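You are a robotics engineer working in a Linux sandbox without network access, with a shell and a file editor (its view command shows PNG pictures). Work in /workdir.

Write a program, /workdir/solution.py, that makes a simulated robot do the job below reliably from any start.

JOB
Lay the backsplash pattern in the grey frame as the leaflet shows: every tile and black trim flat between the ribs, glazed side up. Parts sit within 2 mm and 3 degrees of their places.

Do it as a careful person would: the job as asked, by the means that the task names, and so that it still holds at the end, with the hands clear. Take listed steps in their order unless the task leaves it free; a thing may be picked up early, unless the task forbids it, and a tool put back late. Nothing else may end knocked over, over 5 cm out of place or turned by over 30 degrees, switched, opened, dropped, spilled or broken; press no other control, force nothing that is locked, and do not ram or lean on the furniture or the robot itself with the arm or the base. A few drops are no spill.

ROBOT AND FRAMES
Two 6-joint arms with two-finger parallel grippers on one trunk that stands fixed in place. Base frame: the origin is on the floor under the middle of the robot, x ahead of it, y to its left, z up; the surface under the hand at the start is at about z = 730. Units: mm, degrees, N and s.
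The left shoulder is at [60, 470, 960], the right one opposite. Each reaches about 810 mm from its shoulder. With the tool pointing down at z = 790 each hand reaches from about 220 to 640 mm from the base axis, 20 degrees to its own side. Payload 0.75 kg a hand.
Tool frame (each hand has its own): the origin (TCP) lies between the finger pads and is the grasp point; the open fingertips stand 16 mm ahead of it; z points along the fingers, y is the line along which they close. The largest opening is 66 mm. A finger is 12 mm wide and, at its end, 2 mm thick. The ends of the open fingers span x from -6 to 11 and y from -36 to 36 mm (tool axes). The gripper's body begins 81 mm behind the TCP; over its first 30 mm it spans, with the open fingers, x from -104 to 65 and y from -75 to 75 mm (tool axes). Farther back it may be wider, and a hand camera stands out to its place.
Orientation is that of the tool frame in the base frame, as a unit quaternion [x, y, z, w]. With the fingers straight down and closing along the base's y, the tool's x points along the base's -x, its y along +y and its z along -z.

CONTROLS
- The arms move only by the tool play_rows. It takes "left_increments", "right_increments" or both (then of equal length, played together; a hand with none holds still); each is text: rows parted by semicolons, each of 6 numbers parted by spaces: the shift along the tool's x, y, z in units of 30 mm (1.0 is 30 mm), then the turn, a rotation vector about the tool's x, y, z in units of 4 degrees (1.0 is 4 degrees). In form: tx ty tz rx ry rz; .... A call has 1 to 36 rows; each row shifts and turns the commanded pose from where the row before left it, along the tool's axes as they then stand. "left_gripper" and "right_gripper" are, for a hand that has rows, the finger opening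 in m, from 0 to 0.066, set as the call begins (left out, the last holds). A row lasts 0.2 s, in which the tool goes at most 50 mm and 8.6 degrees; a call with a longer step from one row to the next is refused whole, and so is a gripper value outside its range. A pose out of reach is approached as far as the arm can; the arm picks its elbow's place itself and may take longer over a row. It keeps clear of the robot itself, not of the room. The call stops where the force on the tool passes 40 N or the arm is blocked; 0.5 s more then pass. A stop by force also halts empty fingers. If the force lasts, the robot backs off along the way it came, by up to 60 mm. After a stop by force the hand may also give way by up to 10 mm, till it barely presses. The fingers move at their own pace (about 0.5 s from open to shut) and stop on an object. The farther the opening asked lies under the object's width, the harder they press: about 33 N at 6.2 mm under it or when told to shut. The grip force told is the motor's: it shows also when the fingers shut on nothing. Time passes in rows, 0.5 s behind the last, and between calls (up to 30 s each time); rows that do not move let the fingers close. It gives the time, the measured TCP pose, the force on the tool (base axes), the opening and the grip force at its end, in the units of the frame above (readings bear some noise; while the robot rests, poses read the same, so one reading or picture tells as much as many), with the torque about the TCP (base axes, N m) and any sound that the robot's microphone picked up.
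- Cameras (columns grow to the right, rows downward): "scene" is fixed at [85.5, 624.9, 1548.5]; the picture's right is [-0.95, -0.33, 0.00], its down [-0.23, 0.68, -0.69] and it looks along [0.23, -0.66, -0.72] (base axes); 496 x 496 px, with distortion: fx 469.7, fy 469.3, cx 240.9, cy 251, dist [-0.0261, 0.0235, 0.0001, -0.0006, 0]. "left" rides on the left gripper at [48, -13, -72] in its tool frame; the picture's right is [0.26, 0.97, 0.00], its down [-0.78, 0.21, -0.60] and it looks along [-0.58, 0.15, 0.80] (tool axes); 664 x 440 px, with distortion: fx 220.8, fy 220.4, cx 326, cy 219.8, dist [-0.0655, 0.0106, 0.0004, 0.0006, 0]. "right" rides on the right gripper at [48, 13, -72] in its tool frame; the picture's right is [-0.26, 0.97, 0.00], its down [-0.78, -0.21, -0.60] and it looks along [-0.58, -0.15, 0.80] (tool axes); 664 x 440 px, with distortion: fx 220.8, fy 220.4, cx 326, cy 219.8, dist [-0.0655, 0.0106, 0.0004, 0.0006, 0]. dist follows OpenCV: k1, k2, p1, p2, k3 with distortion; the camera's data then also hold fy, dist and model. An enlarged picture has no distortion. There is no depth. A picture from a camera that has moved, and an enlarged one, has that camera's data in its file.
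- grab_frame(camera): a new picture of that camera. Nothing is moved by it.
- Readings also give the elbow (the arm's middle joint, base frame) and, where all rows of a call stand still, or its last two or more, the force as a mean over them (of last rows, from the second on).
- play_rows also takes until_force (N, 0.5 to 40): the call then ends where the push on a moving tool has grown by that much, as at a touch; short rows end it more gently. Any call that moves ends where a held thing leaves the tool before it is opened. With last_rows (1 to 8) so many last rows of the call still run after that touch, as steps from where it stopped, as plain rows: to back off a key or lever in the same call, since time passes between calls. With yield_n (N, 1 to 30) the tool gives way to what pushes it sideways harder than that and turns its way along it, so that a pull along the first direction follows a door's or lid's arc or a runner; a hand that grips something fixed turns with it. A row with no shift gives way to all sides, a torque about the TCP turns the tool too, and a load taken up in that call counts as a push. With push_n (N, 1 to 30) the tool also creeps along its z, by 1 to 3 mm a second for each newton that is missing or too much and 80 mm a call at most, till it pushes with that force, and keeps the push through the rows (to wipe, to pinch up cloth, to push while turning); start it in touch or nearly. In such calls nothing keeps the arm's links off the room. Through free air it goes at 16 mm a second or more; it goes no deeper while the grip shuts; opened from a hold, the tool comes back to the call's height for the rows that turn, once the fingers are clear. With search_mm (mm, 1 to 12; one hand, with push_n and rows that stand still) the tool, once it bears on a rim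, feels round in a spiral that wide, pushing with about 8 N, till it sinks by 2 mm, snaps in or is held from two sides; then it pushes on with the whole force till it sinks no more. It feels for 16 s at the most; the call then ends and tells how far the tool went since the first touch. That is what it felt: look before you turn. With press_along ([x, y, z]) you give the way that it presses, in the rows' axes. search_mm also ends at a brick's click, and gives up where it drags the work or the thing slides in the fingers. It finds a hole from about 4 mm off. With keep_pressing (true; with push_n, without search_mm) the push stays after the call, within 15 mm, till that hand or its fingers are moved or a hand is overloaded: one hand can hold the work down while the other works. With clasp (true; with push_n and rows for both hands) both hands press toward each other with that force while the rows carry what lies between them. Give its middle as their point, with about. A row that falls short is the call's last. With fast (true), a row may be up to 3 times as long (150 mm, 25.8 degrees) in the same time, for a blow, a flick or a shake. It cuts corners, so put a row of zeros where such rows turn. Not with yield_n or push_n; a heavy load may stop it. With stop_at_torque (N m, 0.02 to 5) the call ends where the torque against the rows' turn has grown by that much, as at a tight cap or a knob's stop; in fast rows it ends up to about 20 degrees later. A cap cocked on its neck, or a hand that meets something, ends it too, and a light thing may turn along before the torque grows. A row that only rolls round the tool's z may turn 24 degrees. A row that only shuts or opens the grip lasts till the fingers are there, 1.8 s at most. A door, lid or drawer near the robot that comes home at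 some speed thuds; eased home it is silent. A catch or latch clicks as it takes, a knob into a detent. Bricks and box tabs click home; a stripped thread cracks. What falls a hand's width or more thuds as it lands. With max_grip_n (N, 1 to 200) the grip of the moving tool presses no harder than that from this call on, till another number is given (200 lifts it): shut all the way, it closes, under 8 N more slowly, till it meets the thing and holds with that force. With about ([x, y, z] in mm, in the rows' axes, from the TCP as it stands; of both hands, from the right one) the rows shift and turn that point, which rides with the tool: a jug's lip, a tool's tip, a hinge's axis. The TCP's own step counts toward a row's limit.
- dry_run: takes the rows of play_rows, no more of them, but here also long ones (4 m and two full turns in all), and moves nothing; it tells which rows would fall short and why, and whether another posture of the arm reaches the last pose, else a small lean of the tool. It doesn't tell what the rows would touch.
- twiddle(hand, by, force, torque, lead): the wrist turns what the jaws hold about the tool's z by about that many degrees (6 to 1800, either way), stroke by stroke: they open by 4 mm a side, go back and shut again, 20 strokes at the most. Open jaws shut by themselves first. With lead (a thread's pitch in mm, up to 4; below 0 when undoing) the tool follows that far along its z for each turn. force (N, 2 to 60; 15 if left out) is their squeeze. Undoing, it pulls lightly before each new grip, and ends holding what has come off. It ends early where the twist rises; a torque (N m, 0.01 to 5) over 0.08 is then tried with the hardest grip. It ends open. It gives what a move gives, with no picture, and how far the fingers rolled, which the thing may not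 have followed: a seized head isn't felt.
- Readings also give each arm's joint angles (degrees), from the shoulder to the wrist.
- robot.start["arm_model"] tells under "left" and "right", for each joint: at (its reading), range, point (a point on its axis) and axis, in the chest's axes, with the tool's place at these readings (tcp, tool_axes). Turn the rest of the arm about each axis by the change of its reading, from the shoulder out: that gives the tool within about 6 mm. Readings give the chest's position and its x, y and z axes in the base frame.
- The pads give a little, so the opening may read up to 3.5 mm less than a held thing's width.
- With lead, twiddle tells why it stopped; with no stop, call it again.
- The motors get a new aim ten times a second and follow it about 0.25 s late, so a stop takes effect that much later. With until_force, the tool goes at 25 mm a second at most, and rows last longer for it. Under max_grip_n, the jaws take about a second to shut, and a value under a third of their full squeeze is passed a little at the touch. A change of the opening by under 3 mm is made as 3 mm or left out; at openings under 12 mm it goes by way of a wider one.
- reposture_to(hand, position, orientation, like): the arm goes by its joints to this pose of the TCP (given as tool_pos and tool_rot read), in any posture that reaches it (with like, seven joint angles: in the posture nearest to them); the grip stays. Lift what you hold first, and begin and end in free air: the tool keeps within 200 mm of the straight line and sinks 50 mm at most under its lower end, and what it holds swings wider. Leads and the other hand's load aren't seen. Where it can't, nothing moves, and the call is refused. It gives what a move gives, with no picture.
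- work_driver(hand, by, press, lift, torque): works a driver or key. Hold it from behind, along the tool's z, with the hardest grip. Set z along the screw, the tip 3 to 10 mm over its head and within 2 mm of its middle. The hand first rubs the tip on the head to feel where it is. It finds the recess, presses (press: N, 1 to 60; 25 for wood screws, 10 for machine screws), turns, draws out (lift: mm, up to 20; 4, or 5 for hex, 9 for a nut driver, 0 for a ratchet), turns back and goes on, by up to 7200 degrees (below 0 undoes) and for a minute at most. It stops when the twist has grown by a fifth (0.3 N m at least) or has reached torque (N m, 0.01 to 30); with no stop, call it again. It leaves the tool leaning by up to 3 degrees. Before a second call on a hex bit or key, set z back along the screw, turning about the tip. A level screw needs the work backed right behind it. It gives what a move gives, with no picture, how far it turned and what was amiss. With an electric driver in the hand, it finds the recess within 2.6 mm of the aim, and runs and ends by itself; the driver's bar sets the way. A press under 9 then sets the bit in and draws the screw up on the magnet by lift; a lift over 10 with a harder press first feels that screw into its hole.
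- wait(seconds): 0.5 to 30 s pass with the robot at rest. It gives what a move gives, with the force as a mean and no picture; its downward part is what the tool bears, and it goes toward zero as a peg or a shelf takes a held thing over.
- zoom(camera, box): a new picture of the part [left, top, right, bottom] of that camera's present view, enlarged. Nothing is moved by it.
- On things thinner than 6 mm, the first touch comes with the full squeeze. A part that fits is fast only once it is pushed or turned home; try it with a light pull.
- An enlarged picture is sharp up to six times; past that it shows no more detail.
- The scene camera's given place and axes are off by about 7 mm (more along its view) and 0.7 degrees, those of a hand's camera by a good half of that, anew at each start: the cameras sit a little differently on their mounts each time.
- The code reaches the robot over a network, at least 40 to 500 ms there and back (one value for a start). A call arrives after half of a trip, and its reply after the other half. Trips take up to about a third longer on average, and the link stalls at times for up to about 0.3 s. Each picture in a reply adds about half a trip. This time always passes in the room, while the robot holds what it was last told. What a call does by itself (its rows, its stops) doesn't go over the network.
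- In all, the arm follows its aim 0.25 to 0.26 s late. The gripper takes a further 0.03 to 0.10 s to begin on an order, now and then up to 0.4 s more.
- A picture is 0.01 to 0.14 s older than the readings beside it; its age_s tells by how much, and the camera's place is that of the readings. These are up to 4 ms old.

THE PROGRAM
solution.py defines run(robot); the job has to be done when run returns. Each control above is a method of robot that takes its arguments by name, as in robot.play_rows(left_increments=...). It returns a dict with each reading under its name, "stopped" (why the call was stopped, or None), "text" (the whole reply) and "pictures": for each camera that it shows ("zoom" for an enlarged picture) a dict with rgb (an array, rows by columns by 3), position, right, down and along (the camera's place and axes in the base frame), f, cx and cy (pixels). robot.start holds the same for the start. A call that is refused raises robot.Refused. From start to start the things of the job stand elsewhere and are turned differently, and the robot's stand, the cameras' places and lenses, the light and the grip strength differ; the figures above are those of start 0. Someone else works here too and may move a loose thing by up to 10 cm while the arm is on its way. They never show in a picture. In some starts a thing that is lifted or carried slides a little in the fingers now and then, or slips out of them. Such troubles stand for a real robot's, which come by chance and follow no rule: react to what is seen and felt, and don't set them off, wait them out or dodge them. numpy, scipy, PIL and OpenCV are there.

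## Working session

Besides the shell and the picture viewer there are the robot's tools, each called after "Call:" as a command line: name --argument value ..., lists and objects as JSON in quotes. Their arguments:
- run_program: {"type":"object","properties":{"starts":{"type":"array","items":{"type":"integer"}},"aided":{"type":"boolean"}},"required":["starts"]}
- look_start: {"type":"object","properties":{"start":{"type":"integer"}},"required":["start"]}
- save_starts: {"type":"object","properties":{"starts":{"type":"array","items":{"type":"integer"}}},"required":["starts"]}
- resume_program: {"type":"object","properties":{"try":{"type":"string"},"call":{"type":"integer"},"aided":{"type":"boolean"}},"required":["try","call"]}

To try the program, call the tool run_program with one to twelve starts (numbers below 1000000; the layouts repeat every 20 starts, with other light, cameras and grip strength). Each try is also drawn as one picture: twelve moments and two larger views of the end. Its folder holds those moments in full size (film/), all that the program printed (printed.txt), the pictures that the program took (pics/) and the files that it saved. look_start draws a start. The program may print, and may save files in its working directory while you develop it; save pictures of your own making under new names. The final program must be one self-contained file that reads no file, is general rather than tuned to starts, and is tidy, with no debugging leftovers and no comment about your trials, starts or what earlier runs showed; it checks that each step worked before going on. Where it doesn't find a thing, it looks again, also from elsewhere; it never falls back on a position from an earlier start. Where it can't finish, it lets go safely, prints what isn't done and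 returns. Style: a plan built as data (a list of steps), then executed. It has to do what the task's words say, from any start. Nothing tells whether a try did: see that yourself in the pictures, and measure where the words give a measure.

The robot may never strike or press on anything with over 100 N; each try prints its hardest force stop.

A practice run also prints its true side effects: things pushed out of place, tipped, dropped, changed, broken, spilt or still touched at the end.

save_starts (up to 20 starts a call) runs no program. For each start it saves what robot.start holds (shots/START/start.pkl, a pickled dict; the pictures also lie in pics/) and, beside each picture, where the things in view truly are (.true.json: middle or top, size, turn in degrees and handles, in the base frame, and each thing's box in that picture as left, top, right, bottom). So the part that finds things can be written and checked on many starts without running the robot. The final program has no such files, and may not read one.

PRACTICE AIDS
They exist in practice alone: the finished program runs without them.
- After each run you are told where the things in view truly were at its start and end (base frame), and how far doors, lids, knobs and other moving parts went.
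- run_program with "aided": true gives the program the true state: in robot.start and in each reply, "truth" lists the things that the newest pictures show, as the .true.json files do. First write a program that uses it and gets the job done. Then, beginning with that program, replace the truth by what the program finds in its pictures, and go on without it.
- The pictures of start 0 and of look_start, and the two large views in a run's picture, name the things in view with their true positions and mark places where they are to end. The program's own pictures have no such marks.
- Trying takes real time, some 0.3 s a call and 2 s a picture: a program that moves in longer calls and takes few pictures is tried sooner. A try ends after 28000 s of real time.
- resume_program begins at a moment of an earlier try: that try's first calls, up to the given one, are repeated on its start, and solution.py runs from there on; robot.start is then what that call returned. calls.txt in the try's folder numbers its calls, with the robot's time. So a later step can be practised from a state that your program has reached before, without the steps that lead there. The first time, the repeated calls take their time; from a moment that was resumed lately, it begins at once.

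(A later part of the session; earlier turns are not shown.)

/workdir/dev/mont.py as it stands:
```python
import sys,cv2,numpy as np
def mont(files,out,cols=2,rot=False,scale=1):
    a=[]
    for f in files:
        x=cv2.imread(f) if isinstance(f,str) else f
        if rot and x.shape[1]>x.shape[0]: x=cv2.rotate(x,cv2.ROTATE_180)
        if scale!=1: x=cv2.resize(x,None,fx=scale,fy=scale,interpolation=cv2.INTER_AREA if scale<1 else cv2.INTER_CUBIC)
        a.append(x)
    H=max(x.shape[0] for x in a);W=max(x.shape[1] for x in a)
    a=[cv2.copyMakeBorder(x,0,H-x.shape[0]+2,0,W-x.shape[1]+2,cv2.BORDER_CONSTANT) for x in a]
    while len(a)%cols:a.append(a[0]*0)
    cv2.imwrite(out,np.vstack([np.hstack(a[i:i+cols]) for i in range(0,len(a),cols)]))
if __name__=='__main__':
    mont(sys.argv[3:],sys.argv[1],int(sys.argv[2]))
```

```bash
cd /workdir/dev; cat src/50_plan.py
```

```text
# ---------------------------------------------------------------- choosing grips

HAND_BULK = np.vstack([box_corners((-100, 65), (-75, 75), (-81, -111)), box_corners((-45, 45), (-95, 95), (-115,)),
                       box_corners((-50, 50), (-50, 50), (-HAND,))])
HAND_UNDERSIDE = np.vstack([box_corners(np.linspace(-104, 65, 8), (-75, -55, -30, 0, 30, 55, 75), (-81,)),
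                            box_corners(np.linspace(-104, 65, 8), (-75, 75), (-98,)),
                            box_corners((-45, -15, 15, 45), (-95, 95), (-115,))])
FINGER_OUTSIDE = np.array([corner + height * np.array(edge) for height in (0, 6, 14)
                           for corner, edge in ((TIP_OUTER, EDGE_OUTER), (TIP_FAR + (0, 1.7, 0), (-0.37, 0.44, -1)))])
FINGER_SHANK = np.vstack([box_corners((-20, 30), (26,), (-55,)),
                          [TIP_OUTER + height * EDGE_OUTER for height in (22, 34, 46, 58)]])
PICK_HOVER, LAY_HOVER, CARRY_CLEARANCE = 32.0, 16.0, 14.0
# A shove starts with the middle of the fingertips this far from the part, and touches it after the run-up.
SHOVE_START, RUN_UP = 12.0, 7.0
LEANS = (0, 8, 16, 22, 27, 31, 35, 38)
# Where one hand holds a fallen trim out to the other: the place, the headings, and how far it is rolled toward upright.
MEETING, MEETING_YAWS, MEETING_ROLL = np.array([380.0, 0.0, 850.0]), (-30, 0, 30), 35
HANDOVER_COST, RETRY_COST = 40.0, 25.0
LINE_OF_SIGHT = np.array([-0.2, 0.0, 0.98])


def both_fingers(points, opening):
    return np.vstack([on_finger(points, sign, opening) for sign in (1, -1)])


def clear_of_trunk(arm, pose, opening=FULL_OPENING, margin=0.0):
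    if min(pose[0, 3], pose[0, 3] - HAND * pose[0, 2]) > BASE_FRONT + 160 + margin:
        return True
    as_read = forward(arm.side, arm.joints_for(pose))
    low = apply(as_read, np.vstack([both_fingers(np.vstack([FINGER_SHANK, FINGER_OUTSIDE]), opening), HAND_UNDERSIDE]))
    return (apply(as_read, HAND_BULK)[:, 0].min() > CHEST_FRONT + margin
            and not np.any((low[:, 0] < BASE_FRONT + margin) & (low[:, 2] < BASE_TOP)))


def viewpoint(arm, target, distance, yaws, slant):
    """A pose within reach from which the camera sees the target in the clear part of its picture, with the hand at
    about one of these yaws and leaning by about the slant. It backs off as far as it must to stay above the parts."""
    bearing = np.degrees(np.arctan2(*(target - shoulder(arm.side))[1::-1]))
    turns = {yaw: wrap(bearing - yaw) for yaw in yaws}
    options = [(abs(lean - slant) + abs(turn) * (0.1 + 0.5 * swing), yaw + swing * turn, lean)
               for yaw, turn in turns.items() for lean in range(-20, 55, 5) for swing in (0, 0.25, 0.5, 0.75, 1)]
    for _, yaw, lean in sorted(options):
        pose = tool_pose(target, yaw, lean) @ motion(*-camera_mount(arm.side)[:3, 3] - distance * LINE_OF_SIGHT)
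        lacking = max(0.0, FLOOR_Z + 45 - apply(pose, [TIP, *HAND_UNDERSIDE])[:, 2].min())
        pose = pose @ motion(*lacking / (pose[2, :3] @ LINE_OF_SIGHT) * LINE_OF_SIGHT)
        if arm.reaches(pose, 4) and clear_of_trunk(arm, pose, margin=30):
            return pose
    return None


@dataclass(frozen=True)
class Grip:
    """Where the fingers come down at a part: the tool's lean along the part and its roll across it, how far off the
    middle and how deep the fingertips are, and their opening."""
    lean: float
    roll: float
    offset: float
    depth: float
    opening: float
    cost: float

    @cached_property
    def tool(self):
        """The tool's pose in the part's."""
        pose = motion(rx=self.roll) @ tool_pose((0, 0, 0), lean=self.lean)
        (x, y, _), lowest = apply(pose, TIP), apply(pose, [TIP_NEAR, TIP_FAR])[:, 2].min()
        return shifted(pose, (self.offset - x, -y, -lowest - self.depth))


def pinches(part, leans, rolls, offsets, depths, rooms):
    """Grips across the part's width, which come down wider than it by the room."""
    return [Grip(lean, roll, offset, depth, part.size[1] + room,
                 abs(lean) + 2 * abs(roll) + 0.25 * abs(offset) + 400 / depth ** 2 + 5 * (14 - room))
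            for lean, roll, offset, depth, room in itertools.product(leans, rolls, offsets, depths, rooms)]


def laying_grips(part):
    """Shallow grips, which keep the fingers above the ribs and the laid tiles."""
    return pinches(part, LEANS, (0,), (0, -30) if part.is_trim else (0,), (6.5 if part.is_trim else 5.0,), (14,))


def fetching_grips(part):
    """Grips for merely moving a part, also one that lies close to the robot or to other parts."""
    offsets = (-25,) if part.fallen else (0, 12, -12) if part.shape == "square" else (0, 25, -25)
    depths = (6.0,) if part.fallen else (11.0, 6.5) if part.is_trim else (8.0, 5.0, 3.5)
    rolls = (10, -10, 15, -15, 20, -20, 26, -26) if part.is_trim else ()
    return (pinches(part, LEANS, (0,), offsets, depths, (14, 8))
            + pinches(part, (0, 16, 27), rolls, offsets[:1], depths[-1:], (8,)))


def shoving_grips(part, half_length, sign):
    """The fingertips behind a part that is to go along its x (sign 1) or against it. Behind a tile they are spread,
    unless the hand is rolled. A hand that leans over the part starts farther off."""
    depths = (part.size[2] / 2 + 1,) if part.is_trim else (7.0, 3.5)
    return [Grip(sign * lean, roll, -sign * (half_length + SHOVE_START + max(0, -10 - lean) * depth / 25), depth,
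                 0.0 if roll or part.is_trim else 20.0, abs(lean - 20) / 2 + abs(roll) + 400 / depth ** 2)
            for lean in (-30, -20, -10, 0, 10, 20, 30, 38) for roll in (0, 12, -12, 24, -24) for depth in depths]


@dataclass
class Entry:
    """How a part enters its place: tipped, one corner first, and then drawn toward that corner of the ribs."""
    seat: np.ndarray
    toward: np.ndarray
    roll: float
    pitch: float
    slack: np.ndarray

    @property
    def direction(self):
        """Toward which corner of the frame the part is drawn."""
        return tuple(np.round(self.seat[:2, :2] @ self.toward))

    def corner(self, part):
        return part.size * (*self.toward / 2, -1)

    def pose(self, part, gap):
        """The part's pose in the frame with its low corner this far from home: along, across and above."""
        corner = self.corner(part)
        return (self.seat @ motion(*corner + np.multiply(gap, (*-self.toward, 1)), -self.toward[1] * self.roll,
                                   self.toward[0] * self.pitch) @ motion(*-corner))


def by_glaze(fallen):
    """The pose of a fallen trim's glazed face in that of its upper face."""
    _, width, height = SIZES["long trim"]
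    return motion(0, fallen * height / 2, -width / 2, rx=-90 * fallen)


@dataclass
class Step:
    """What one arm does with a part, which is turned so against its grip: lay it by an entry, put it down at a pose,
    stand it up with the other arm's step, shove it by a distance, or clear it away from another part."""
    cost: float
    arm: Arm
    part: Part
    grip: Grip
    turn: float
    action: str = None
    target: object = None


def cheapest(steps, count=None):
    return sorted((step for step in steps if step.cost < np.inf), key=lambda step: step.cost)[:count]


@dataclass
class Planner:
    """Chooses arms and grips that are within reach and clear of everything, for the parts as they lie."""
    arms: list
    frame: np.ndarray
    board: np.ndarray
    parts: list
    failures: Counter

    def others(self, part):
        return [other for other in self.parts if other is not part]

    def headroom(self, points):
        """How far the lowest of these points is above the board and the ribs."""
        return (points[:, 2] - np.where(over_frame(self.frame, points), self.frame[2, 3] + RIB_HEIGHT, BOARD_Z)).min()

    def covers(self, part, place):
        """Whether a loose part lies over this place."""
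        spots = Part(place.colour, place.shape, None).grid(-2)
        return not part.place and part.spans(apply(self.frame @ place.pose, spots)).any()

    def strain(self, arm, part, pose, grip, laying=False):
        """How awkward the grip is with the part at this pose; infinite if it is out of reach or not clear."""
        tool = pose @ grip.tool
        joints = arm.joints_for(tool)
        if not (within_limits(joints, 1) and arm.reaches(raised(tool, PICK_HOVER), 0.5)
                and clear_of_trunk(arm, tool, grip.opening)):
            return np.inf
        body = apply(tool, HAND_UNDERSIDE)
        tips = [both_fingers(FINGER_OUTSIDE, width) for width in (min(part.size[1], grip.opening), grip.opening)]
        if self.headroom(body) < 8 or self.headroom(apply(tool, np.vstack(tips))) < (-4 if laying else 1):
            return np.inf
        fingers = apply(tool, np.vstack([both_fingers(FINGER_SHANK, part.size[1]), *([] if laying else tips)]))
        lowest = body[:, 2].min()
        for other in self.others(part):
            near = norm(other.pose[:2, 3] - tool[:2, 3]) < other.size[0] / 2 + 90
            low = lowest < other.pose[2, 3] + 25
            if near and other.contains(fingers, 1).any() or low and other.contains(body, 6).any():
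                return np.inf
        _, lift, elbow, _, _, spin = joints
        return abs(spin) / 15 + max(0.0, 55 - elbow) + 2 * max(0.0, lift - 64)

    def takes(self, arm, part, pose, grips, turns=None):
        """The ways in which the arm can come down at the part if it lies at this pose, the cheapest first."""
        return cheapest(Step(grip.cost + RETRY_COST * self.failures[arm.side, grip]
                             + self.strain(arm, part, pose @ motion(rz=turn), grip), arm, part, grip, turn)
                        for grip in grips for turn in turns or part.turns)

    def fetches(self, arm, part):
        """The ways to take the part as it lies, each with the best depth and opening."""
        steps = self.takes(arm, part, part.pose, fetching_grips(part))
        return cheapest({(step.grip.lean, step.grip.roll, step.grip.offset, part.fallen and step.turn): step
                         for step in steps[::-1]}.values())

    def entries(self, part, place):
        """The ways into a place, with their costs. A trim is laid sticking out over the rib at one end."""
        length, width, height = SIZES[place.shape]
        laid = [other for other in self.parts if other.place]
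        if any(self.covers(other, place) for other in self.others(part)):
            return
        for turn, end, side in itertools.product(part.turns, (1, -1), (1, -1)):
            seat, toward = place.pose @ motion(rz=turn), np.array([end, side])

            def taken(xs, ys):
                spots = apply(self.frame @ seat, box_corners(xs, ys, (6 - height,)))
                return any(other.contains(spots).any() for other in laid)

            low_side, high_side = (taken((-length / 4, length / 4), (y * (width / 2 + 8),)) for y in (side, -side))
            high_end = taken((-end * (length / 2 + 8),), (0,))
            if not part.is_trim:
                slack = np.array([1.5 if high_end else 3.5, 3.0 - high_side])
                for roll in (10, 13, 17, 21)[high_side:]:
                    yield (1.5 * (roll - 10) + 15 * high_end + 130 * low_side,
                           Entry(seat, toward, roll, np.degrees(3.8 / length), slack))
            elif seat[:2, 1] @ seat[:2, 3] * side < 0 and not high_end:
                for roll, out in itertools.product((12, 15, 18, 22), (18, 0.2 * length, 0.35 * length)):
                    yield (2 * (roll - 12) + 0.1 * out + 6 * (end < 0),
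                           Entry(seat, toward, roll, np.degrees(RIB_HEIGHT / (length - out)), np.array([out, 4.0])))

    def ways_in(self, arm, part, place):
        """For each grip with which this arm can lay the part: the cost of the best entry, the grip and that entry."""
        entries = sorted(((cost + RETRY_COST * self.failures[arm.side, entry.direction], entry)
                          for cost, entry in self.entries(part, place)), key=first)
        ways = []
        for grip in laying_grips(part):
            best = (np.inf, grip, None)
            for cost, entry in entries:
                if cost < best[0]:
                    cost += self.strain(arm, part, self.frame @ entry.pose(part, (*entry.slack, 0)), grip, laying=True)
                    best = min(best, (cost, grip, entry), key=first)
            ways.append(best)
        return sorted((way for way in ways if way[0] < np.inf), key=lambda way: way[0] + way[1].cost)

    def lays(self, arm, part, pose, ways):
        """The steps that take the part from this pose into its place."""
        return cheapest(replace(step, cost=step.cost + cost + norm((pose - self.frame)[:2, 3]) / 100,
                                action="lay", target=entry)
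                        for cost, grip, entry in ways for step in self.takes(arm, part, pose, [grip]))

    def rests_on_board(self, part, shifts=(40, 30, 20, 60, 90)):
        """Free poses on the board for the part: a little farther out, or beside the frame, the nearest first."""
        spots = [motion(part.pose[0, 3] + shift, part.pose[1, 3], rz=heading(part.pose)) for shift in shifts]
        spots += sorted((self.board @ motion(x, sign * y) for x in (-45, -110, 20) for y in range(205, 390, 35)
                         for sign in (1, -1) if part.is_trim or not shifts),
                        key=lambda spot: norm((spot - part.pose)[:2, 3]))
        for spot in spots:
            pose = raised(spot, BOARD_Z + part.size[2] - spot[2, 3])
            surroundings = apply(pose, part.grid(8))
            if (on_board(self.board, surroundings, margin=35).all() and not over_frame(self.frame, surroundings).any()
                    and not any(other.spans(surroundings).any() for other in self.others(part))):
                yield 0, pose

    def rests(self, part, arms):
        """Poses in which the part stands firm and level on the ribs and the laid tiles. Each comes with a cost, for
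        how much of its outline would not show against tiles of its own colour."""
        others = self.others(part)
        support = np.vstack([apply(self.frame, RIB_POINTS), *(apply(other.pose, other.grid(-3)) for other in others)])
        obstacles = [other for other in others if other.is_trim or not other.place]
        size, surroundings = part.size, part.grid(12)
        rim = sample_lines(rectangle(*size[:2] + 12), 8.0, 0.0)[0]
        yaws, step = ((0, 90), 24) if part.is_trim else (range(0, 90 if part.shape == "square" else 180, 15), 12)
        spots = [self.frame @ motion(x, y, rz=yaw)
                 for x in range(-72, 73, step) for y in range(-120, 121, step) for yaw in yaws]
        for spot in sorted(spots, key=lambda spot: max(norm(spot[:2, 3] - shoulder(arm.side)[:2]) for arm in arms)):
            below = apply(inv(spot), support)
            margins = (np.abs(below[:, :2]) - size[:2] / 2).max(1)
            height = below[margins < 12, 2].max(initial=0.0)
            firm = below[(margins < -1) & (below[:, 2] > height - 2), :2].astype(np.float32)
            if len(firm) < 3 or cv2.pointPolygonTest(cv2.convexHull(firm), (0.0, 0.0), True) < min(8, size[1] / 5):
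                continue
            blended = sum(other.spans(apply(spot, rim)).mean() for other in others if other.colour == part.colour)
            if (blended < 0.4 and on_board(self.board, apply(spot, rim)).all()
                    and not any(other.spans(apply(spot, surroundings)).any() for other in obstacles)):
                yield 80 * blended, raised(spot, height + size[2])

    def handovers(self, fetches, taker, ways):
        """Steps that fetch a part and put it down, farther out on the board or on the frame, for the taker to lay."""
        giver, part, best = fetches[0].arm, fetches[0].part, []
        rests = itertools.chain(self.rests_on_board(part), self.rests(part, (giver, taker)))
        for count, (rest_cost, rest) in enumerate(rests):
            if count > (60 if best else 300):
                break
            for lay, fetch in itertools.product(self.lays(taker, part, rest, ways)[:1], fetches):
                swing = abs(wrap(heading(rest) - heading(part.pose), 180)) * part.is_trim
                cost = HANDOVER_COST + rest_cost + fetch.cost + lay.cost + swing / 4
                if not (best and best[0].cost < cost + 5):
                    best = cheapest(best + [
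                        replace(fetch, cost=cost + put.cost, action="put_down", target=rest @ motion(rz=put.turn))
                        for put in self.takes(giver, part, rest, [replace(fetch.grip, roll=0, cost=0)])], 1)
        return best

    def set_asides(self, fetch):
        """The step, if there is one, that goes on from a fetch to put the part down on a free spot beside the frame."""
        part = fetch.part
        puts = (replace(fetch, cost=fetch.cost + put.cost, action="put_down", target=rest @ motion(rz=put.turn))
                for _, rest in self.rests_on_board(part, ()) if not part.spans(rest[:3, 3], 25)
                for put in self.takes(fetch.arm, part, rest, [replace(fetch.grip, roll=0)]))
        return list(itertools.islice(puts, 1))

    def stand_ups(self, part, place):
        """Steps that hold a fallen trim out to the other hand, which takes it by its sides and puts it down."""
        standing, steps = replace(part, fallen=0), []
        then = replace(self, parts=[*self.others(part), standing])
        grips = {turn: pinches(standing, (0, 16 * away), (0,), (-30 * away,), (9.0,), (14,))
                 for turn, away in ((0, -1), (180, 1))}
        for giver, taker in itertools.permutations(self.arms):
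            offers, sign = [], SIDES[giver.side]
            for fetch, yaw, turn in itertools.product(self.fetches(giver, part), MEETING_YAWS, grips):
                fallen = -part.fallen if fetch.turn else part.fallen
                meeting = motion(*MEETING, rz=yaw) @ motion(rx=-sign * MEETING_ROLL) @ motion(rz=180 * (fallen == sign))
                cost = fetch.cost + self.strain(giver, part, meeting, replace(fetch.grip, roll=0))
                takes = then.takes(taker, standing, meeting @ by_glaze(fallen), grips[turn], [turn])
                offers += [replace(fetch, cost=cost + take.cost, target=(meeting, take)) for take in takes]
            for offer in cheapest(offers, 1):
                meeting, take = offer.target
                puts = [put for layer in self.arms
                        for put in then.handovers([take], layer, then.ways_in(layer, standing, place)[:3])]
                steps += [replace(offer, cost=offer.cost + put.cost, action="stand_up", target=(meeting, put))
                          for put in puts or then.set_asides(replace(take, cost=take.cost + 3 * HANDOVER_COST))]
        return steps

    def shoves(self, part, way, distance):
        """Steps that shove the part this far, at this angle to its length."""
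        steps = []
        for arm, sign in itertools.product(self.arms, (1, -1)):
            turn = (way + 90 - 90 * sign) % 360
            grips = shoving_grips(part, part.size[way // 90 % 2] / 2, sign)
            goal = part.pose @ motion(rz=turn) @ motion(sign * (RUN_UP + distance))
            steps += [replace(step, cost=step.cost + self.strain(arm, part, goal, step.grip, laying=True),
                              action="shove", target=sign * distance)
                      for step in self.takes(arm, part, part.pose, grips, [turn])]
        return cheapest(steps)

    def shoves_home(self, part, place):
        """Steps for a part that is nearly in its place: a shove from the side on which it rides on a rib. Once
        its other side is down between the ribs, it is pushed until it stops."""
        offsets = part.offsets_from(self.frame @ place.pose)
        if part.fallen or np.any(np.abs(offsets) > ((150, 4, 12) if part.is_trim else (9, 9, 9))):
            return []
        options = []
        for way in (0, 180) if part.is_trim else (0, 90, 180, 270):
            ahead = motion(rz=way)[:3, 0]
            leading = part.corners()[::2] @ ahead > 0
            distance = -(offsets @ ahead).mean()
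            options.append((distance + offsets[~leading, 2].mean() - offsets[leading, 2].mean(), way,
                            distance + (PLAY + 3 if offsets[leading, 2].min() < 3 else 1)))
        return self.shoves(part, *max(options)[1:])

    def shoves_clear(self, part):
        """Steps that shove a part, which no grip fits, away from what hems it in, or along it and past its end."""
        if any(self.fetches(arm, part) for arm in self.arms):
            return []
        grips = fetching_grips(part)
        shifts = [*itertools.product((15, 30, 50), (0, 90, 180, 270)),
                  *itertools.product((0.38 * part.size[0], 0.6 * part.size[0]), (0, 180))]
        for easy_or_all, (distance, way) in itertools.product((grips[:12], grips), shifts):
            goal = part.pose @ motion(*distance * motion(rz=way)[:3, 0])
            if (not any(other.contains(apply(goal, part.grid(-2, -4))).any() for other in self.others(part))
                    and self.headroom(apply(goal, part.grid(-2, -part.size[2]))) > -RIB_HEIGHT - 3
                    and any(self.takes(arm, part, goal, easy_or_all) for arm in self.arms)):
                steps = self.shoves(part, way, distance + 2)
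                if steps:
                    return steps
        return []

    def clears(self, part):
        """Steps that take away a loose part on which this one leans, or which hems it in."""
        spots, steps = apply(part.pose, part.grid()), []
        for other, arm in itertools.product(self.others(part), self.arms):
            closeness = not other.place and other.spans(spots, 2).mean() + other.spans(spots, 12).mean()
            for fetch in self.fetches(arm, other)[:4] if closeness else ():
                steps += [replace(put, cost=put.cost - 100 * closeness, action="clear_away", target=(put.target, part))
                          for put in self.set_asides(fetch)]
        return cheapest(steps)

    def steps(self, parts, place):
        """Steps that bring one of these parts nearer to this place, the cheapest first."""
        upright = [part for part in parts if not part.fallen]
        if not upright:
            return cheapest(step for part in parts for step in self.stand_ups(part, place))
        ways = {arm: self.ways_in(arm, upright[0], place) for arm in self.arms}
        steps = [step for arm in self.arms for part in upright for step in self.lays(arm, part, part.pose, ways[arm])]
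        for giver in self.arms:
            takers = [arm for arm in self.arms if ways[arm] and all(
                HANDOVER_COST + ways[arm][0][0] + ways[arm][0][1].cost + 10 < step.cost for step in steps)]
            nearest = sorted(upright, key=lambda part: abs(norm(part.pose[:3, 3] - shoulder(giver.side)) - 450))
            fetches = takers and next(filter(None, (self.fetches(giver, part) for part in nearest)), None)
            for taker in takers if fetches else ():
                steps += self.handovers(fetches, taker, ways[taker][:3])
        return cheapest(steps)

    def next_step(self, place):
        """The best step toward filling a place, or None. A stray part comes first, as it may be in the way."""
        loose = [part for part in self.parts if part.kind == place.kind and not part.place]
        loose = [part for part in loose if self.covers(part, place)] or loose
        loose = [part for part in loose if not any(other.contains(apply(part.pose, part.grid(-4, 6))).any()
                                                   for other in self.others(part))] or loose
        strays = [part for part in loose if part.stray]
        choices = [*((self.shoves_home, part, place) for part in strays if self.failures["shove"] < 3),
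                   (self.steps, strays, place), *itertools.product((self.shoves_clear, self.clears), strays),
                   (self.steps, loose, place), *itertools.product((self.shoves_clear, self.clears), loose)]
        return next((step for options, *arguments in choices for step in options(*arguments)), None)
```

```bash
cd /workdir/runs; ls | tail -22; cat 037_start2037/dbg.txt | head -80; cat ../dev/q57.py; cat ../dev/q83.py; cat ../dev/core.py
```

```text
034_start399
035_start343
036_start2000
036_start2001
036_start2002
036_start2003
036_start2004
036_start2005
036_start2009
036_start2010
036_start2012
036_start2013
037_start2020
037_start2022
037_start2024
037_start2026
037_start2027
037_start2028
037_start2030
037_start2031
037_start2034
037_start2037
   frame left 546 614 moved [  9.54 -10.18  -4.09   0.64   1.77   2.65]
   frame left 534 568 moved [ 0.3  -1.59  0.54 -0.27  0.04  0.02]
   frame left 484 497 moved [-0.19  1.2  -0.58 -0.1   0.01  0.04]
   frame right 542 606 moved [-3.8   2.6  -6.29  1.79 -0.42 -0.52]
   frame right 561 603 moved [-0.42  9.22  2.24  0.44 -0.55  0.14]
   frame left 590 730 moved [-1.69 -0.83  0.92  0.35 -0.19 -0.04]
   frame left 509 571 moved [ 1.89  1.27  0.02 -0.31  0.2   0.14]
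   frame left 539 569 moved [ 0.33 -0.36 -0.1   0.02  0.29  0.11]
   frame left 483 500 moved [ 0.85  0.84 -0.56 -0.12 -0.02 -0.  ]
   frame right 614 648 moved [-1.1  -4.44 -0.52 -0.01 -0.05 -0.14]
   frame right 557 604 moved [-1.11  9.79  2.21  0.43 -0.38  0.3 ]
   frame left 609 725 moved [-0.98 -1.4   0.64  0.28 -0.22 -0.06]
   frame left 504 564 moved [ 1.36  1.51 -0.05 -0.29  0.22  0.12]
   frame left 542 568 moved [ 0.37 -0.62 -0.17  0.03  0.34  0.18]
   frame left 481 517 moved [ 0.95  0.4  -0.29 -0.08 -0.02  0.  ]
   frame right 558 589 moved [-3.87 -5.17 -0.75  0.04  0.01 -0.59]
   frame right 554 600 moved [-1.    9.67  2.28  0.44 -0.4   0.34]
   frame left 605 722 moved [-1.   -1.03  0.24  0.32 -0.13 -0.08]
   frame left 496 559 moved [ 1.41  1.5  -0.13 -0.28  0.16  0.15]
   frame left 522 564 moved [ 0.21 -0.8   0.05  0.05  0.37  0.18]
   frame left 488 514 moved [ 1.02  0.56 -0.21 -0.11 -0.09 -0.03]
   frame right 552 597 moved [-4.47 -5.3  -0.32  0.02  0.01 -0.47]
   frame right 557 601 moved [-1.22  9.86  1.88  0.36 -0.37  0.38]
   frame left 602 728 moved [-0.76 -0.97  0.6   0.29 -0.24 -0.06]
Could not find the frame the views of the frame do not agree
calls 60 real s 142 robot s 137.9
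from core import *
ims=[]
for a in sys.argv[1:]:
    n,s,c=map(int,a.split(':'));r=Run(n,s);nt=[x for x in r.notes if x['n']>=c][0];print(a,nt['n'],nt['tag']);v=r.view(nt);ims.append(bgr(v)[20:-60,20:-20])
save(ims,2)
from core import *
r=Run(int(sys.argv[1]),int(sys.argv[2]));a,b=map(int,sys.argv[3:5])
print([(n['n'],n['tag'],n['side'][0],len(n['parts'])) for n in r.notes if a<=n['n']<=b])
import glob,os,pickle,json,sys,time
_d=os.path.dirname(os.path.abspath(__file__))
for _f in sorted(glob.glob(_d+'/src/[0-9]*.py')): exec(compile(open(_f).read(),_f,'exec'))
from mont import mont
np.set_printoptions(precision=2,suppress=True,linewidth=200)
class FakeRobot:
    def __init__(s,start): s.start=start
def bgr(v,k=1): return cv2.resize(v.rgb[...,::-1].astype(np.uint8),None,fx=k,fy=k,interpolation=cv2.INTER_CUBIC)
def dots(v,im,X,col=(0,0,255),k=1):
    for u in v.project(X[X[:,2]>10]):
        if abs(u).max()<5000: cv2.circle(im,tuple((((u+.5)*k-.5)*16).astype(int)),10,col,-1,cv2.LINE_AA,4)
    return im
def outl(im,m,col=(0,255,0)):
    cv2.drawContours(im,cv2.findContours(m.astype(np.uint8),cv2.RETR_LIST,cv2.CHAIN_APPROX_NONE)[0],-1,col,1);return im
def shot(s): return pickle.load(open(f'/workdir/shots/{s}/start.pkl','rb'))
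class Run:
    def __init__(s,n,st=None):
        s.dir=glob.glob(f'/workdir/runs/{n:03d}_start{"*" if st is None else st}')[0];s.log,s.notes=pickle.load(open(s.dir+'/log.pkl','rb'))
        import re;m=re.findall(r'^calls (\d+)',open((glob.glob(s.dir+'/dbg.txt')+[s.dir+'/printed.txt'])[0]).read(),re.M);k=int(m[-1])+1-len(s.log) if m else 0
        grabs=[i for i,l in enumerate(s.log) if l[0]=='grab_frame']
        if len(grabs)==len(s.notes):
            for i,nt in list(zip(grabs,s.notes))[::-1]: nt['i']=i
            out=[];last=0
            for nt in s.notes:
                seg=s.log[last:nt['i']+1];last=nt['i']+1;pad=nt['n']+1-len(out)-len(seg);out+=(seg[:1]+[('x',{},{},0)]*pad+seg[1:]) if len(seg)>1 else [('x',{},{},0)]*pad+seg
            s.log=out+s.log[last:]
        else: s.log=s.log[:1]+[('x',{},{},0)]*k+s.log[1:]
    def note(s,n): return [x for x in s.notes if x['n']==n][0]
    def picture(s,i,cam=None):
        k=cam or list(s.log[i][2]['pictures'])[0];p=dict(s.log[i][2]['pictures'][k]);p['rgb']=cv2.imread(s.file(i,k))[...,::-1].copy();return p
    def file(s,i,k):
        if i==0: return f'{s.dir}/pics/000_{k}.png'
        fs=sorted((f for f in glob.glob(s.dir+'/pics/*.png') if '/000_' not in f),key=lambda f:int(os.path.basename(f).split('_')[0]))
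        return fs[-sum(1 for l in s.log[i:] if l[2].get('pictures'))]
    def reply(s,i):
        while i and 'left_tool_pos' not in s.log[i][2]: i-=1
        return s.log[i][2] if 'left_tool_pos' in s.log[i][2] else shot(0)
    def view(s,nt):
        a=Arm(FakeRobot(s.reply(nt['n'])),nt['side']);a.offsets=nt['off'].copy();a.mount_error=nt['me'].copy();a.grey=nt['grey'];return View(a,s.picture(nt['n']))
    def commands(s,h):
        T=reading(s.log[0][2],h)
        for i,(n,kw,r,_) in enumerate(s.log):
            if n=='play_rows' and h+'_increments' in kw:
                for row in kw[h+'_increments'].split(';'): T=T@motion(*np.array(row.split(),float)*[30,30,30,4,4,4])
                yield i,T,reading(r,h),r
def show_part(v,p,pose,m=None,k=2,crop=True,others=()):
    m=v.covered() if m is None else m
    es=list(part_edges(v,p,pose,m,others));im=show_edges(v,pose,es,k,4);e=es[0]
    outl(im,cv2.resize(m.astype(np.uint8),None,fx=k,fy=k,interpolation=cv2.INTER_NEAREST),(255,128,0))
    if crop:
        u=v.project(apply(pose,e.points));c=((u.clip(0,[im.shape[1]/k,im.shape[0]/k]).min(0)+u.clip(0,[im.shape[1]/k,im.shape[0]/k]).max(0))/2*k).astype(int)
        x0=int(np.clip(c[0]-260,0,max(0,im.shape[1]-520)));y0=int(np.clip(c[1]-220,0,max(0,im.shape[0]-440)));im=im[y0:y0+440,x0:x0+520]
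    return im
def say(*a): print('  ',*a)
PL={p.name:p for p in itertools.chain(*LEAFLET)}
def parts_of(nt): return [Part(a,b,p.copy(),*r,place=PL.get(n),seat=s) for a,b,p,n,s,*r in nt['parts']]
def save(ims,cols=2,name='a',scale=1): mont(ims,f'/workdir/v/{name}.png',cols,scale=scale)
def show_edges(v,pose,sets,k=2,reach=3):
    im=bgr(v,k)
    for e in sets:
        X=apply(pose,e.points);ok=(X[:,2]>15)&(norm(X,axis=1)<2.3*v.focal)&~v.at(e.hidden,v.project(X));dots(v,im,X[ok],(0,0,255),k)
        for u in e.find(v,pose,reach)[2]: cv2.circle(im,tuple((((u+.5)*k-.5)*16).astype(int)),12,(0,255,0),-1,cv2.LINE_AA,4)
    return im
```

```bash
cd /workdir/runs; head -120 037_start2020/dbg.txt | cut -c1-220
```

```text
   frame left 503 525 moved [-2.8  -8.4  -5.05  3.   -0.5   3.23]
   frame left 528 560 moved [-0.15 -1.28  0.27 -0.3  -0.12  0.08]
   frame left 445 486 moved [-0.42  1.17 -0.24 -0.19 -0.06 -0.01]
   frame right 463 506 moved [-14.41  -7.45  -2.83  -0.49   2.59  -3.08]
   frame right 501 565 moved [-0.42  0.72 -0.01  0.23  0.03  0.02]
   frame right 487 506 moved [ 0.62  1.41 -0.48 -0.03  0.16  0.04]
   frame left 510 550 moved [-0.15 -0.34  0.17  0.    0.05 -0.04]
   board [408.8  -64.38] frame [409.61 -63.5 ] [0.69, 0.69]
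checkpoint 0 call 18
   locate long [((3.0), 132, 132, 0)] [ 1.81 -0.3  -0.19  0.    0.06  0.08]
      found green long 0 [475.68 260.69 753.81   0.     0.06   0.59]
   locate long [((3.0), 132, 132, 0)] [-1.11 -0.17 -0.39  0.01 -0.05  0.09]
      found green long 0 [357.62 342.33 753.61   0.07   0.02 178.5 ]
   locate long [((3.0), 132, 132, 0)] [ 0.13 -0.43 -0.26  0.    0.   -0.15]
      found green long 0 [240.91 258.31 753.74   0.     0.     0.6 ]
   locate long [((3.0), 132, 132, 0)] [ 0.91  0.36 -0.12  0.    0.07 -0.12]
      found white long 0 [474.97 343.2  753.88   0.     0.07   2.61]
   locate long [((3.0), 132, 132, 0)] [ 0.83  0.11 -0.2  -0.    0.05  0.04]
      found white long 0 [358.67 259.54 753.8   -0.     0.05   3.75]
   locate long [((2.51), 96, 102, 0)] [-19.46   0.    -0.19   0.02   0.01  -0.98]
      found white long 0 [241.75 175.29 753.81   0.02   0.01   2.54]
   locate long [((3.0), 132, 132, 0)] [-1.15  0.21 -0.23  0.   -0.05 -0.11]
      found green long 0 [475.89 176.82 753.77   0.08   0.   178.65]
   locate long [((3.0), 132, 132, 0)] [ 0.37  0.11 -0.05 -0.    0.01  0.02]
      found white long 0 [358.37 175.63 753.95  -0.     0.01   3.66]
   locate short trim [((1.31), 12, 56, 0)] [ 0.   -0.67  0.94 -0.    0.55  0.9 ]
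   locate square [((3.0), 84, 84, 0)] [ 0.75 -2.94  0.01  0.03  0.    0.02]
      found blue square 0 [ 242.5  -467.56  754.01    0.03    0.      2.24]
   locate square [((2.97), 84, 84, 0)] [ 0.69 -1.95 -0.03  0.03  0.01 -0.06]
      found blue square 0 [ 241.77 -388.43  753.97    0.03    0.01    3.54]
   locate square [((3.0), 50, 50, 0)] [-3.62 -1.32  0.05  0.   -0.   -0.05]
      found yellow square 0 [ 321.88 -467.4   754.05    0.     -0.     87.5 ]
   locate short trim [((2.51), 106, 148, 0)] [-0.    0.53 -1.31  0.    0.26  0.28]
   locate short trim [((2.5), 105, 148, 0)] [-0.    0.68 -1.37  0.    0.17  0.17]
   locate long trim [((1.84), 160, 234, 0)] [-0.    0.32 -1.27  0.    0.99 -0.14]
   locate long trim [((2.99), 236, 238, 0)] [-0.35 -0.04 -0.61 -0.    0.04 -0.11]
      found black long trim 0 [251.29 -65.43 761.39  -0.03   0.03  90.46]
   locate long trim [((2.92), 220, 238, 0)] [-0.65 -0.13 -0.31 -0.    0.02 -0.05]
      found black long trim 0 [207.47 -66.33 761.69  -0.02   0.02  90.54]
   locate square [((2.9), 84, 84, 0)] [ 0.86 -1.79 -0.2   0.01  0.03 -0.02]
      found blue square 0 [ 481.63 -375.39  753.8     0.      0.03   28.52]
   locate square [((3.0), 84, 84, 0)] [ 0.1  -0.77 -0.25  0.01  0.    0.32]
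      found blue square 0 [ 315.09 -388.71  753.75    0.01    0.01   93.6 ]
   locate square [((3.0), 84, 84, 0)] [ 0.07 -0.77 -0.06  0.01 -0.    0.03]
      found yellow square 0 [ 394.33 -374.26  753.94    0.01    0.01   61.78]
   locate square [((1.1), 0, 84, 0)] [ 0.  0.  0. -0.  0.  0.]
   locate square [((2.97), 84, 84, 0)] [-0.84 -0.08 -0.05  0.   -0.02 -0.55]
      found white square 0 [ 473.05 -466.12  753.95    0.03    0.    177.63]
   locate square [((2.98), 84, 84, 0)] [-0.74  0.02 -0.06  0.   -0.02  0.11]
      found white square 0 [ 394.56 -466.9   753.94    0.03    0.    178.64]
   locate short trim [((1.66), 3, 57, 0)] [-0.   -0.22 -0.61 -0.   -0.04  0.15]
   locate short trim [((0.92), 17, 102, 0)] [-0.    1.74 -2.33 -0.   -0.32  0.96]
   locate short trim [((2.91), 138, 152, 0)] [ 2.41  0.18 -0.03 -0.    0.    0.04]
      found black short trim 0 [ 398.18 -319.64  761.97   -0.      0.      0.57]
   locate short trim [((2.91), 138, 152, 0)] [ 2.27  0.48 -0.06  0.    0.01 -0.02]
      found black short trim 0 [ 397.7  -273.8   761.94    0.      0.01    0.48]
   survey missing {} 20
checkpoint 1 call 31
   STEP white square tile at row 1, column 2 lay right 16/0/0/5.0 call 31 (array([-1,  1]), 10, 90, (3.5))
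   part 83 84 moved [ 2.84  0.1  -1.6  -0.04  0.07  0.  ] 256.0
   part 84 84 moved [-0.17  0.14  0.28  0.04 -0.71  0.06] 301.0
   grasp miss [-1.4   0.47  0.75 -0.06 -0.01  0.23]
   held 48 49 moved [ 0.29 -0.05  0.47  0.2  -0.17  0.34] 43.8
   held 63 63 moved [-0.09 -0.02  0.1  -0.06 -0.03  0.01] 43.8
   frame right 129 142 moved [ 2.17  1.06  1.   -0.04 -0.18 -0.21]
   gap above [ 3.7   3.39 10.61]
   held 63 63 moved [ 0.02  0.12  0.22 -0.    0.07 -0.06] 43.8
   frame right 105 120 moved [ 0.12  0.08 -0.17 -0.05  0.01 -0.03]
   gap landed [4.27 2.55 2.3 ] [ 0.11 -0.07 -0.19] [-0.04 -0.55  0.15  0.13 -0.44 -0.26]
   gap [0.38 0.05 0.13] aimed [ 1.27 -0.45  0.8 ] [ 0.07  0.02 -0.47] [ 0.1  -2.32 -0.27  0.3  -0.   -0.54]
   held 64 64 moved [ 0.09 -0.01 -0.05 -0.    0.05 -0.02] 43.8
   frame right 106 115 moved [-0.03  0.15 -0.13 -0.04  0.   -0.01]
   gap seated [0.37 0.18 0.15]
   frame right 156 168 moved [ 0.07 -0.2   0.29  0.   -0.02  0.01]
   locate square [((1.79), 77, 84, 0)] [-0.84  0.18  0.53  0.42 -0.47  0.19]
   SEAT white square tile at row 1, column 2 [0.81 0.16 1.02] [-0.73  0.08  0.67  0.42 -0.47  0.2 ] [0.53 0.44 0.66 1.11 0.8  0.56] TRUE [0. 0. 0.] yaw 0 tilt 0 frame [405.0, -60.0] -90.0
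   STEP blue square tile at row 1, column 3 lay right 0/0/0/5.0 call 53 (array([-1, -1]), 13, 0, (3.5))
   part 84 84 moved [11.03 -5.08 -1.85  0.07  0.02 -0.22] 227.0
   part 84 84 moved [ 0.4  -0.41  0.02  0.   -0.04 -0.05] 376.0
   grasp miss [-0.13 -0.92 -0.59  0.02 -0.11 -0.07]
   held 66 66 moved [-0.19 -0.08  0.37  0.51 -0.31  0.16] 43.8
   held 66 66 moved [ 0.01  0.01  0.1  -0.01 -0.32  0.11] 43.8
   frame right 183 192 moved [ 0.3  -0.92 -0.46 -0.03  0.04  0.09]
   gap above [4.35 1.49 8.81]
   held 65 65 moved [-0.2   0.18  0.06 -0.11 -0.07 -0.02] 43.8
   frame right 175 181 moved [ 0.2  -0.38 -0.11 -0.02  0.05  0.08]
   gap landed [4.89 2.76 2.71] [-0.01 -0.3  -0.13] [-0.02 -0.56 -0.24  0.53 -0.65  0.05]
   gap [2.36 0.96 0.83] aimed [ 1.89 -0.24  0.8 ] [ 0.1  -0.07 -0.14] [-0.27 -2.61  0.2   0.41 -0.49 -0.51]
   gap [ 0.95 -0.34  1.13] aimed [-0.64 -0.7   0.8 ] [ 0.11 -0.06 -0.13] [ 0.04 -2.65  0.33  0.37 -0.6  -0.36]
   gap [ 1.53 -0.17  0.73] aimed [-0.7  -0.54  0.8 ] [ 0.23 -0.26  0.13] [ 0.05 -2.58  0.11 -0.14 -0.23 -0.11]
   gap [ 1.68 -0.25  0.91] aimed [-1.5  -0.37  0.8 ] [ 0.23 -0.37  0.14] [ 0.1  -2.61  0.2  -0.06 -0.09  0.47]
   gap [-0.24  0.58  1.27] aimed [-2.3  -0.45  0.8 ] [ 0.34 -0.09 -0.37] [ 0.1  -2.66  0.37  0.17 -0.35  0.11]
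   gap [0.35 0.89 2.71] aimed [-0.44 -0.7   0.8 ] [ 0.35 -0.13  0.32] [ 0.07 -0.51 -0.42 -0.3  -0.3   0.05]
   gap [-0.32  0.28  0.26] aimed [-0.2 -1.5  0.8] [ 0.01 -0.05 -0.01] [-0.38 -0.78  0.32 -0.03 -0.57 -0.01]
   held 65 65 moved [-0.1   0.09  0.24  0.05 -0.06 -0.05] 43.8
   frame right 169 179 moved [ 0.12 -0.19 -0.26  0.04  0.02  0.06]
   gap seated [-0.42  0.34  0.67]
   frame right 268 278 moved [-0.25 -0.13  0.08  0.03  0.03  0.04]
   locate square [((3.0), 84, 84, 0)] [-0.22  0.13  0.48  0.78  1.04  0.06]
   SEAT blue square tile at row 1, column 3 [0.19 0.23 1.36] [-0.17  0.2   0.65  0.78  1.04  0.06] [0.46 0.44 0.68 1.62 1.08 0.5 ] TRUE [0. 0. 0.] yaw 0 tilt 0 frame [405.0, -60.0] -90.0
   STEP blue square tile at row 1, column 1 lay right 27/0/0/5.0 call 79 (array([-1,  1]), 10, 90, (3.5))
   part 84 84 moved [ 2.6  -8.02 -1.34  0.16 -0.94 -0.21] 259.0
   part 84 84 moved [-0.36 -0.27 -0.42 -0.1  -0.28  0.06] 266.0
   grasp miss [ 0.36 -1.58  0.58  0.38 -0.32 -0.24]
   held 61 61 moved [ 0.32  0.08  0.66 -0.3  -0.4   0.15] 43.8
   held 57 62 moved [-0.45  0.13 -2.56  0.3   4.56 -0.09] 43.8
   frame right 63 98 moved [-0.19  0.51  0.32  0.05  0.05 -0.02]
blue square tile at row 1, column 1: the frame is no longer where it was seen
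   frame right 606 732 moved [-0.78 -1.43  1.6   0.21 -0.14 -0.1 ]
   locate square [((3.0), 84, 84, 0)] [-0.14 -0.5  -0.58  0.01 -0.    0.15]
   frame right 23 28 moved [-0.03  0.09  0.36 -0.    0.01 -0.  ]
   locate square [((3.0), 84, 84, 0)] [ 0.77 -0.11 -1.81  0.06 -0.    0.21]
   frame right 37 42 moved [-4.44  1.59  0.34  0.08  0.29  0.17]
   locate square [((3.0), 84, 84, 0)] [ 0.96  0.36 -0.66 -0.37 -0.06  0.05]
      found blue square 0 [ 323.37 -386.28  750.95   -0.19   -0.29   93.03]
   survey missing {} 20
   STEP blue square tile at row 1, column 1 lay right 27/0/0/5.0 call 103 (array([-1,  1]), 10, 90, (3.5))
   frame right 376 484 moved [-6.04 -8.39  0.35 -0.52  0.83 -0.21]
   part 84 84 moved [-1.78 -0.09 -0.42  0.5  -0.76 -0.2 ] 295.0
   frame right 317 451 moved [-5.63  0.81 -1.44 -0.38  0.3   0.19]
```

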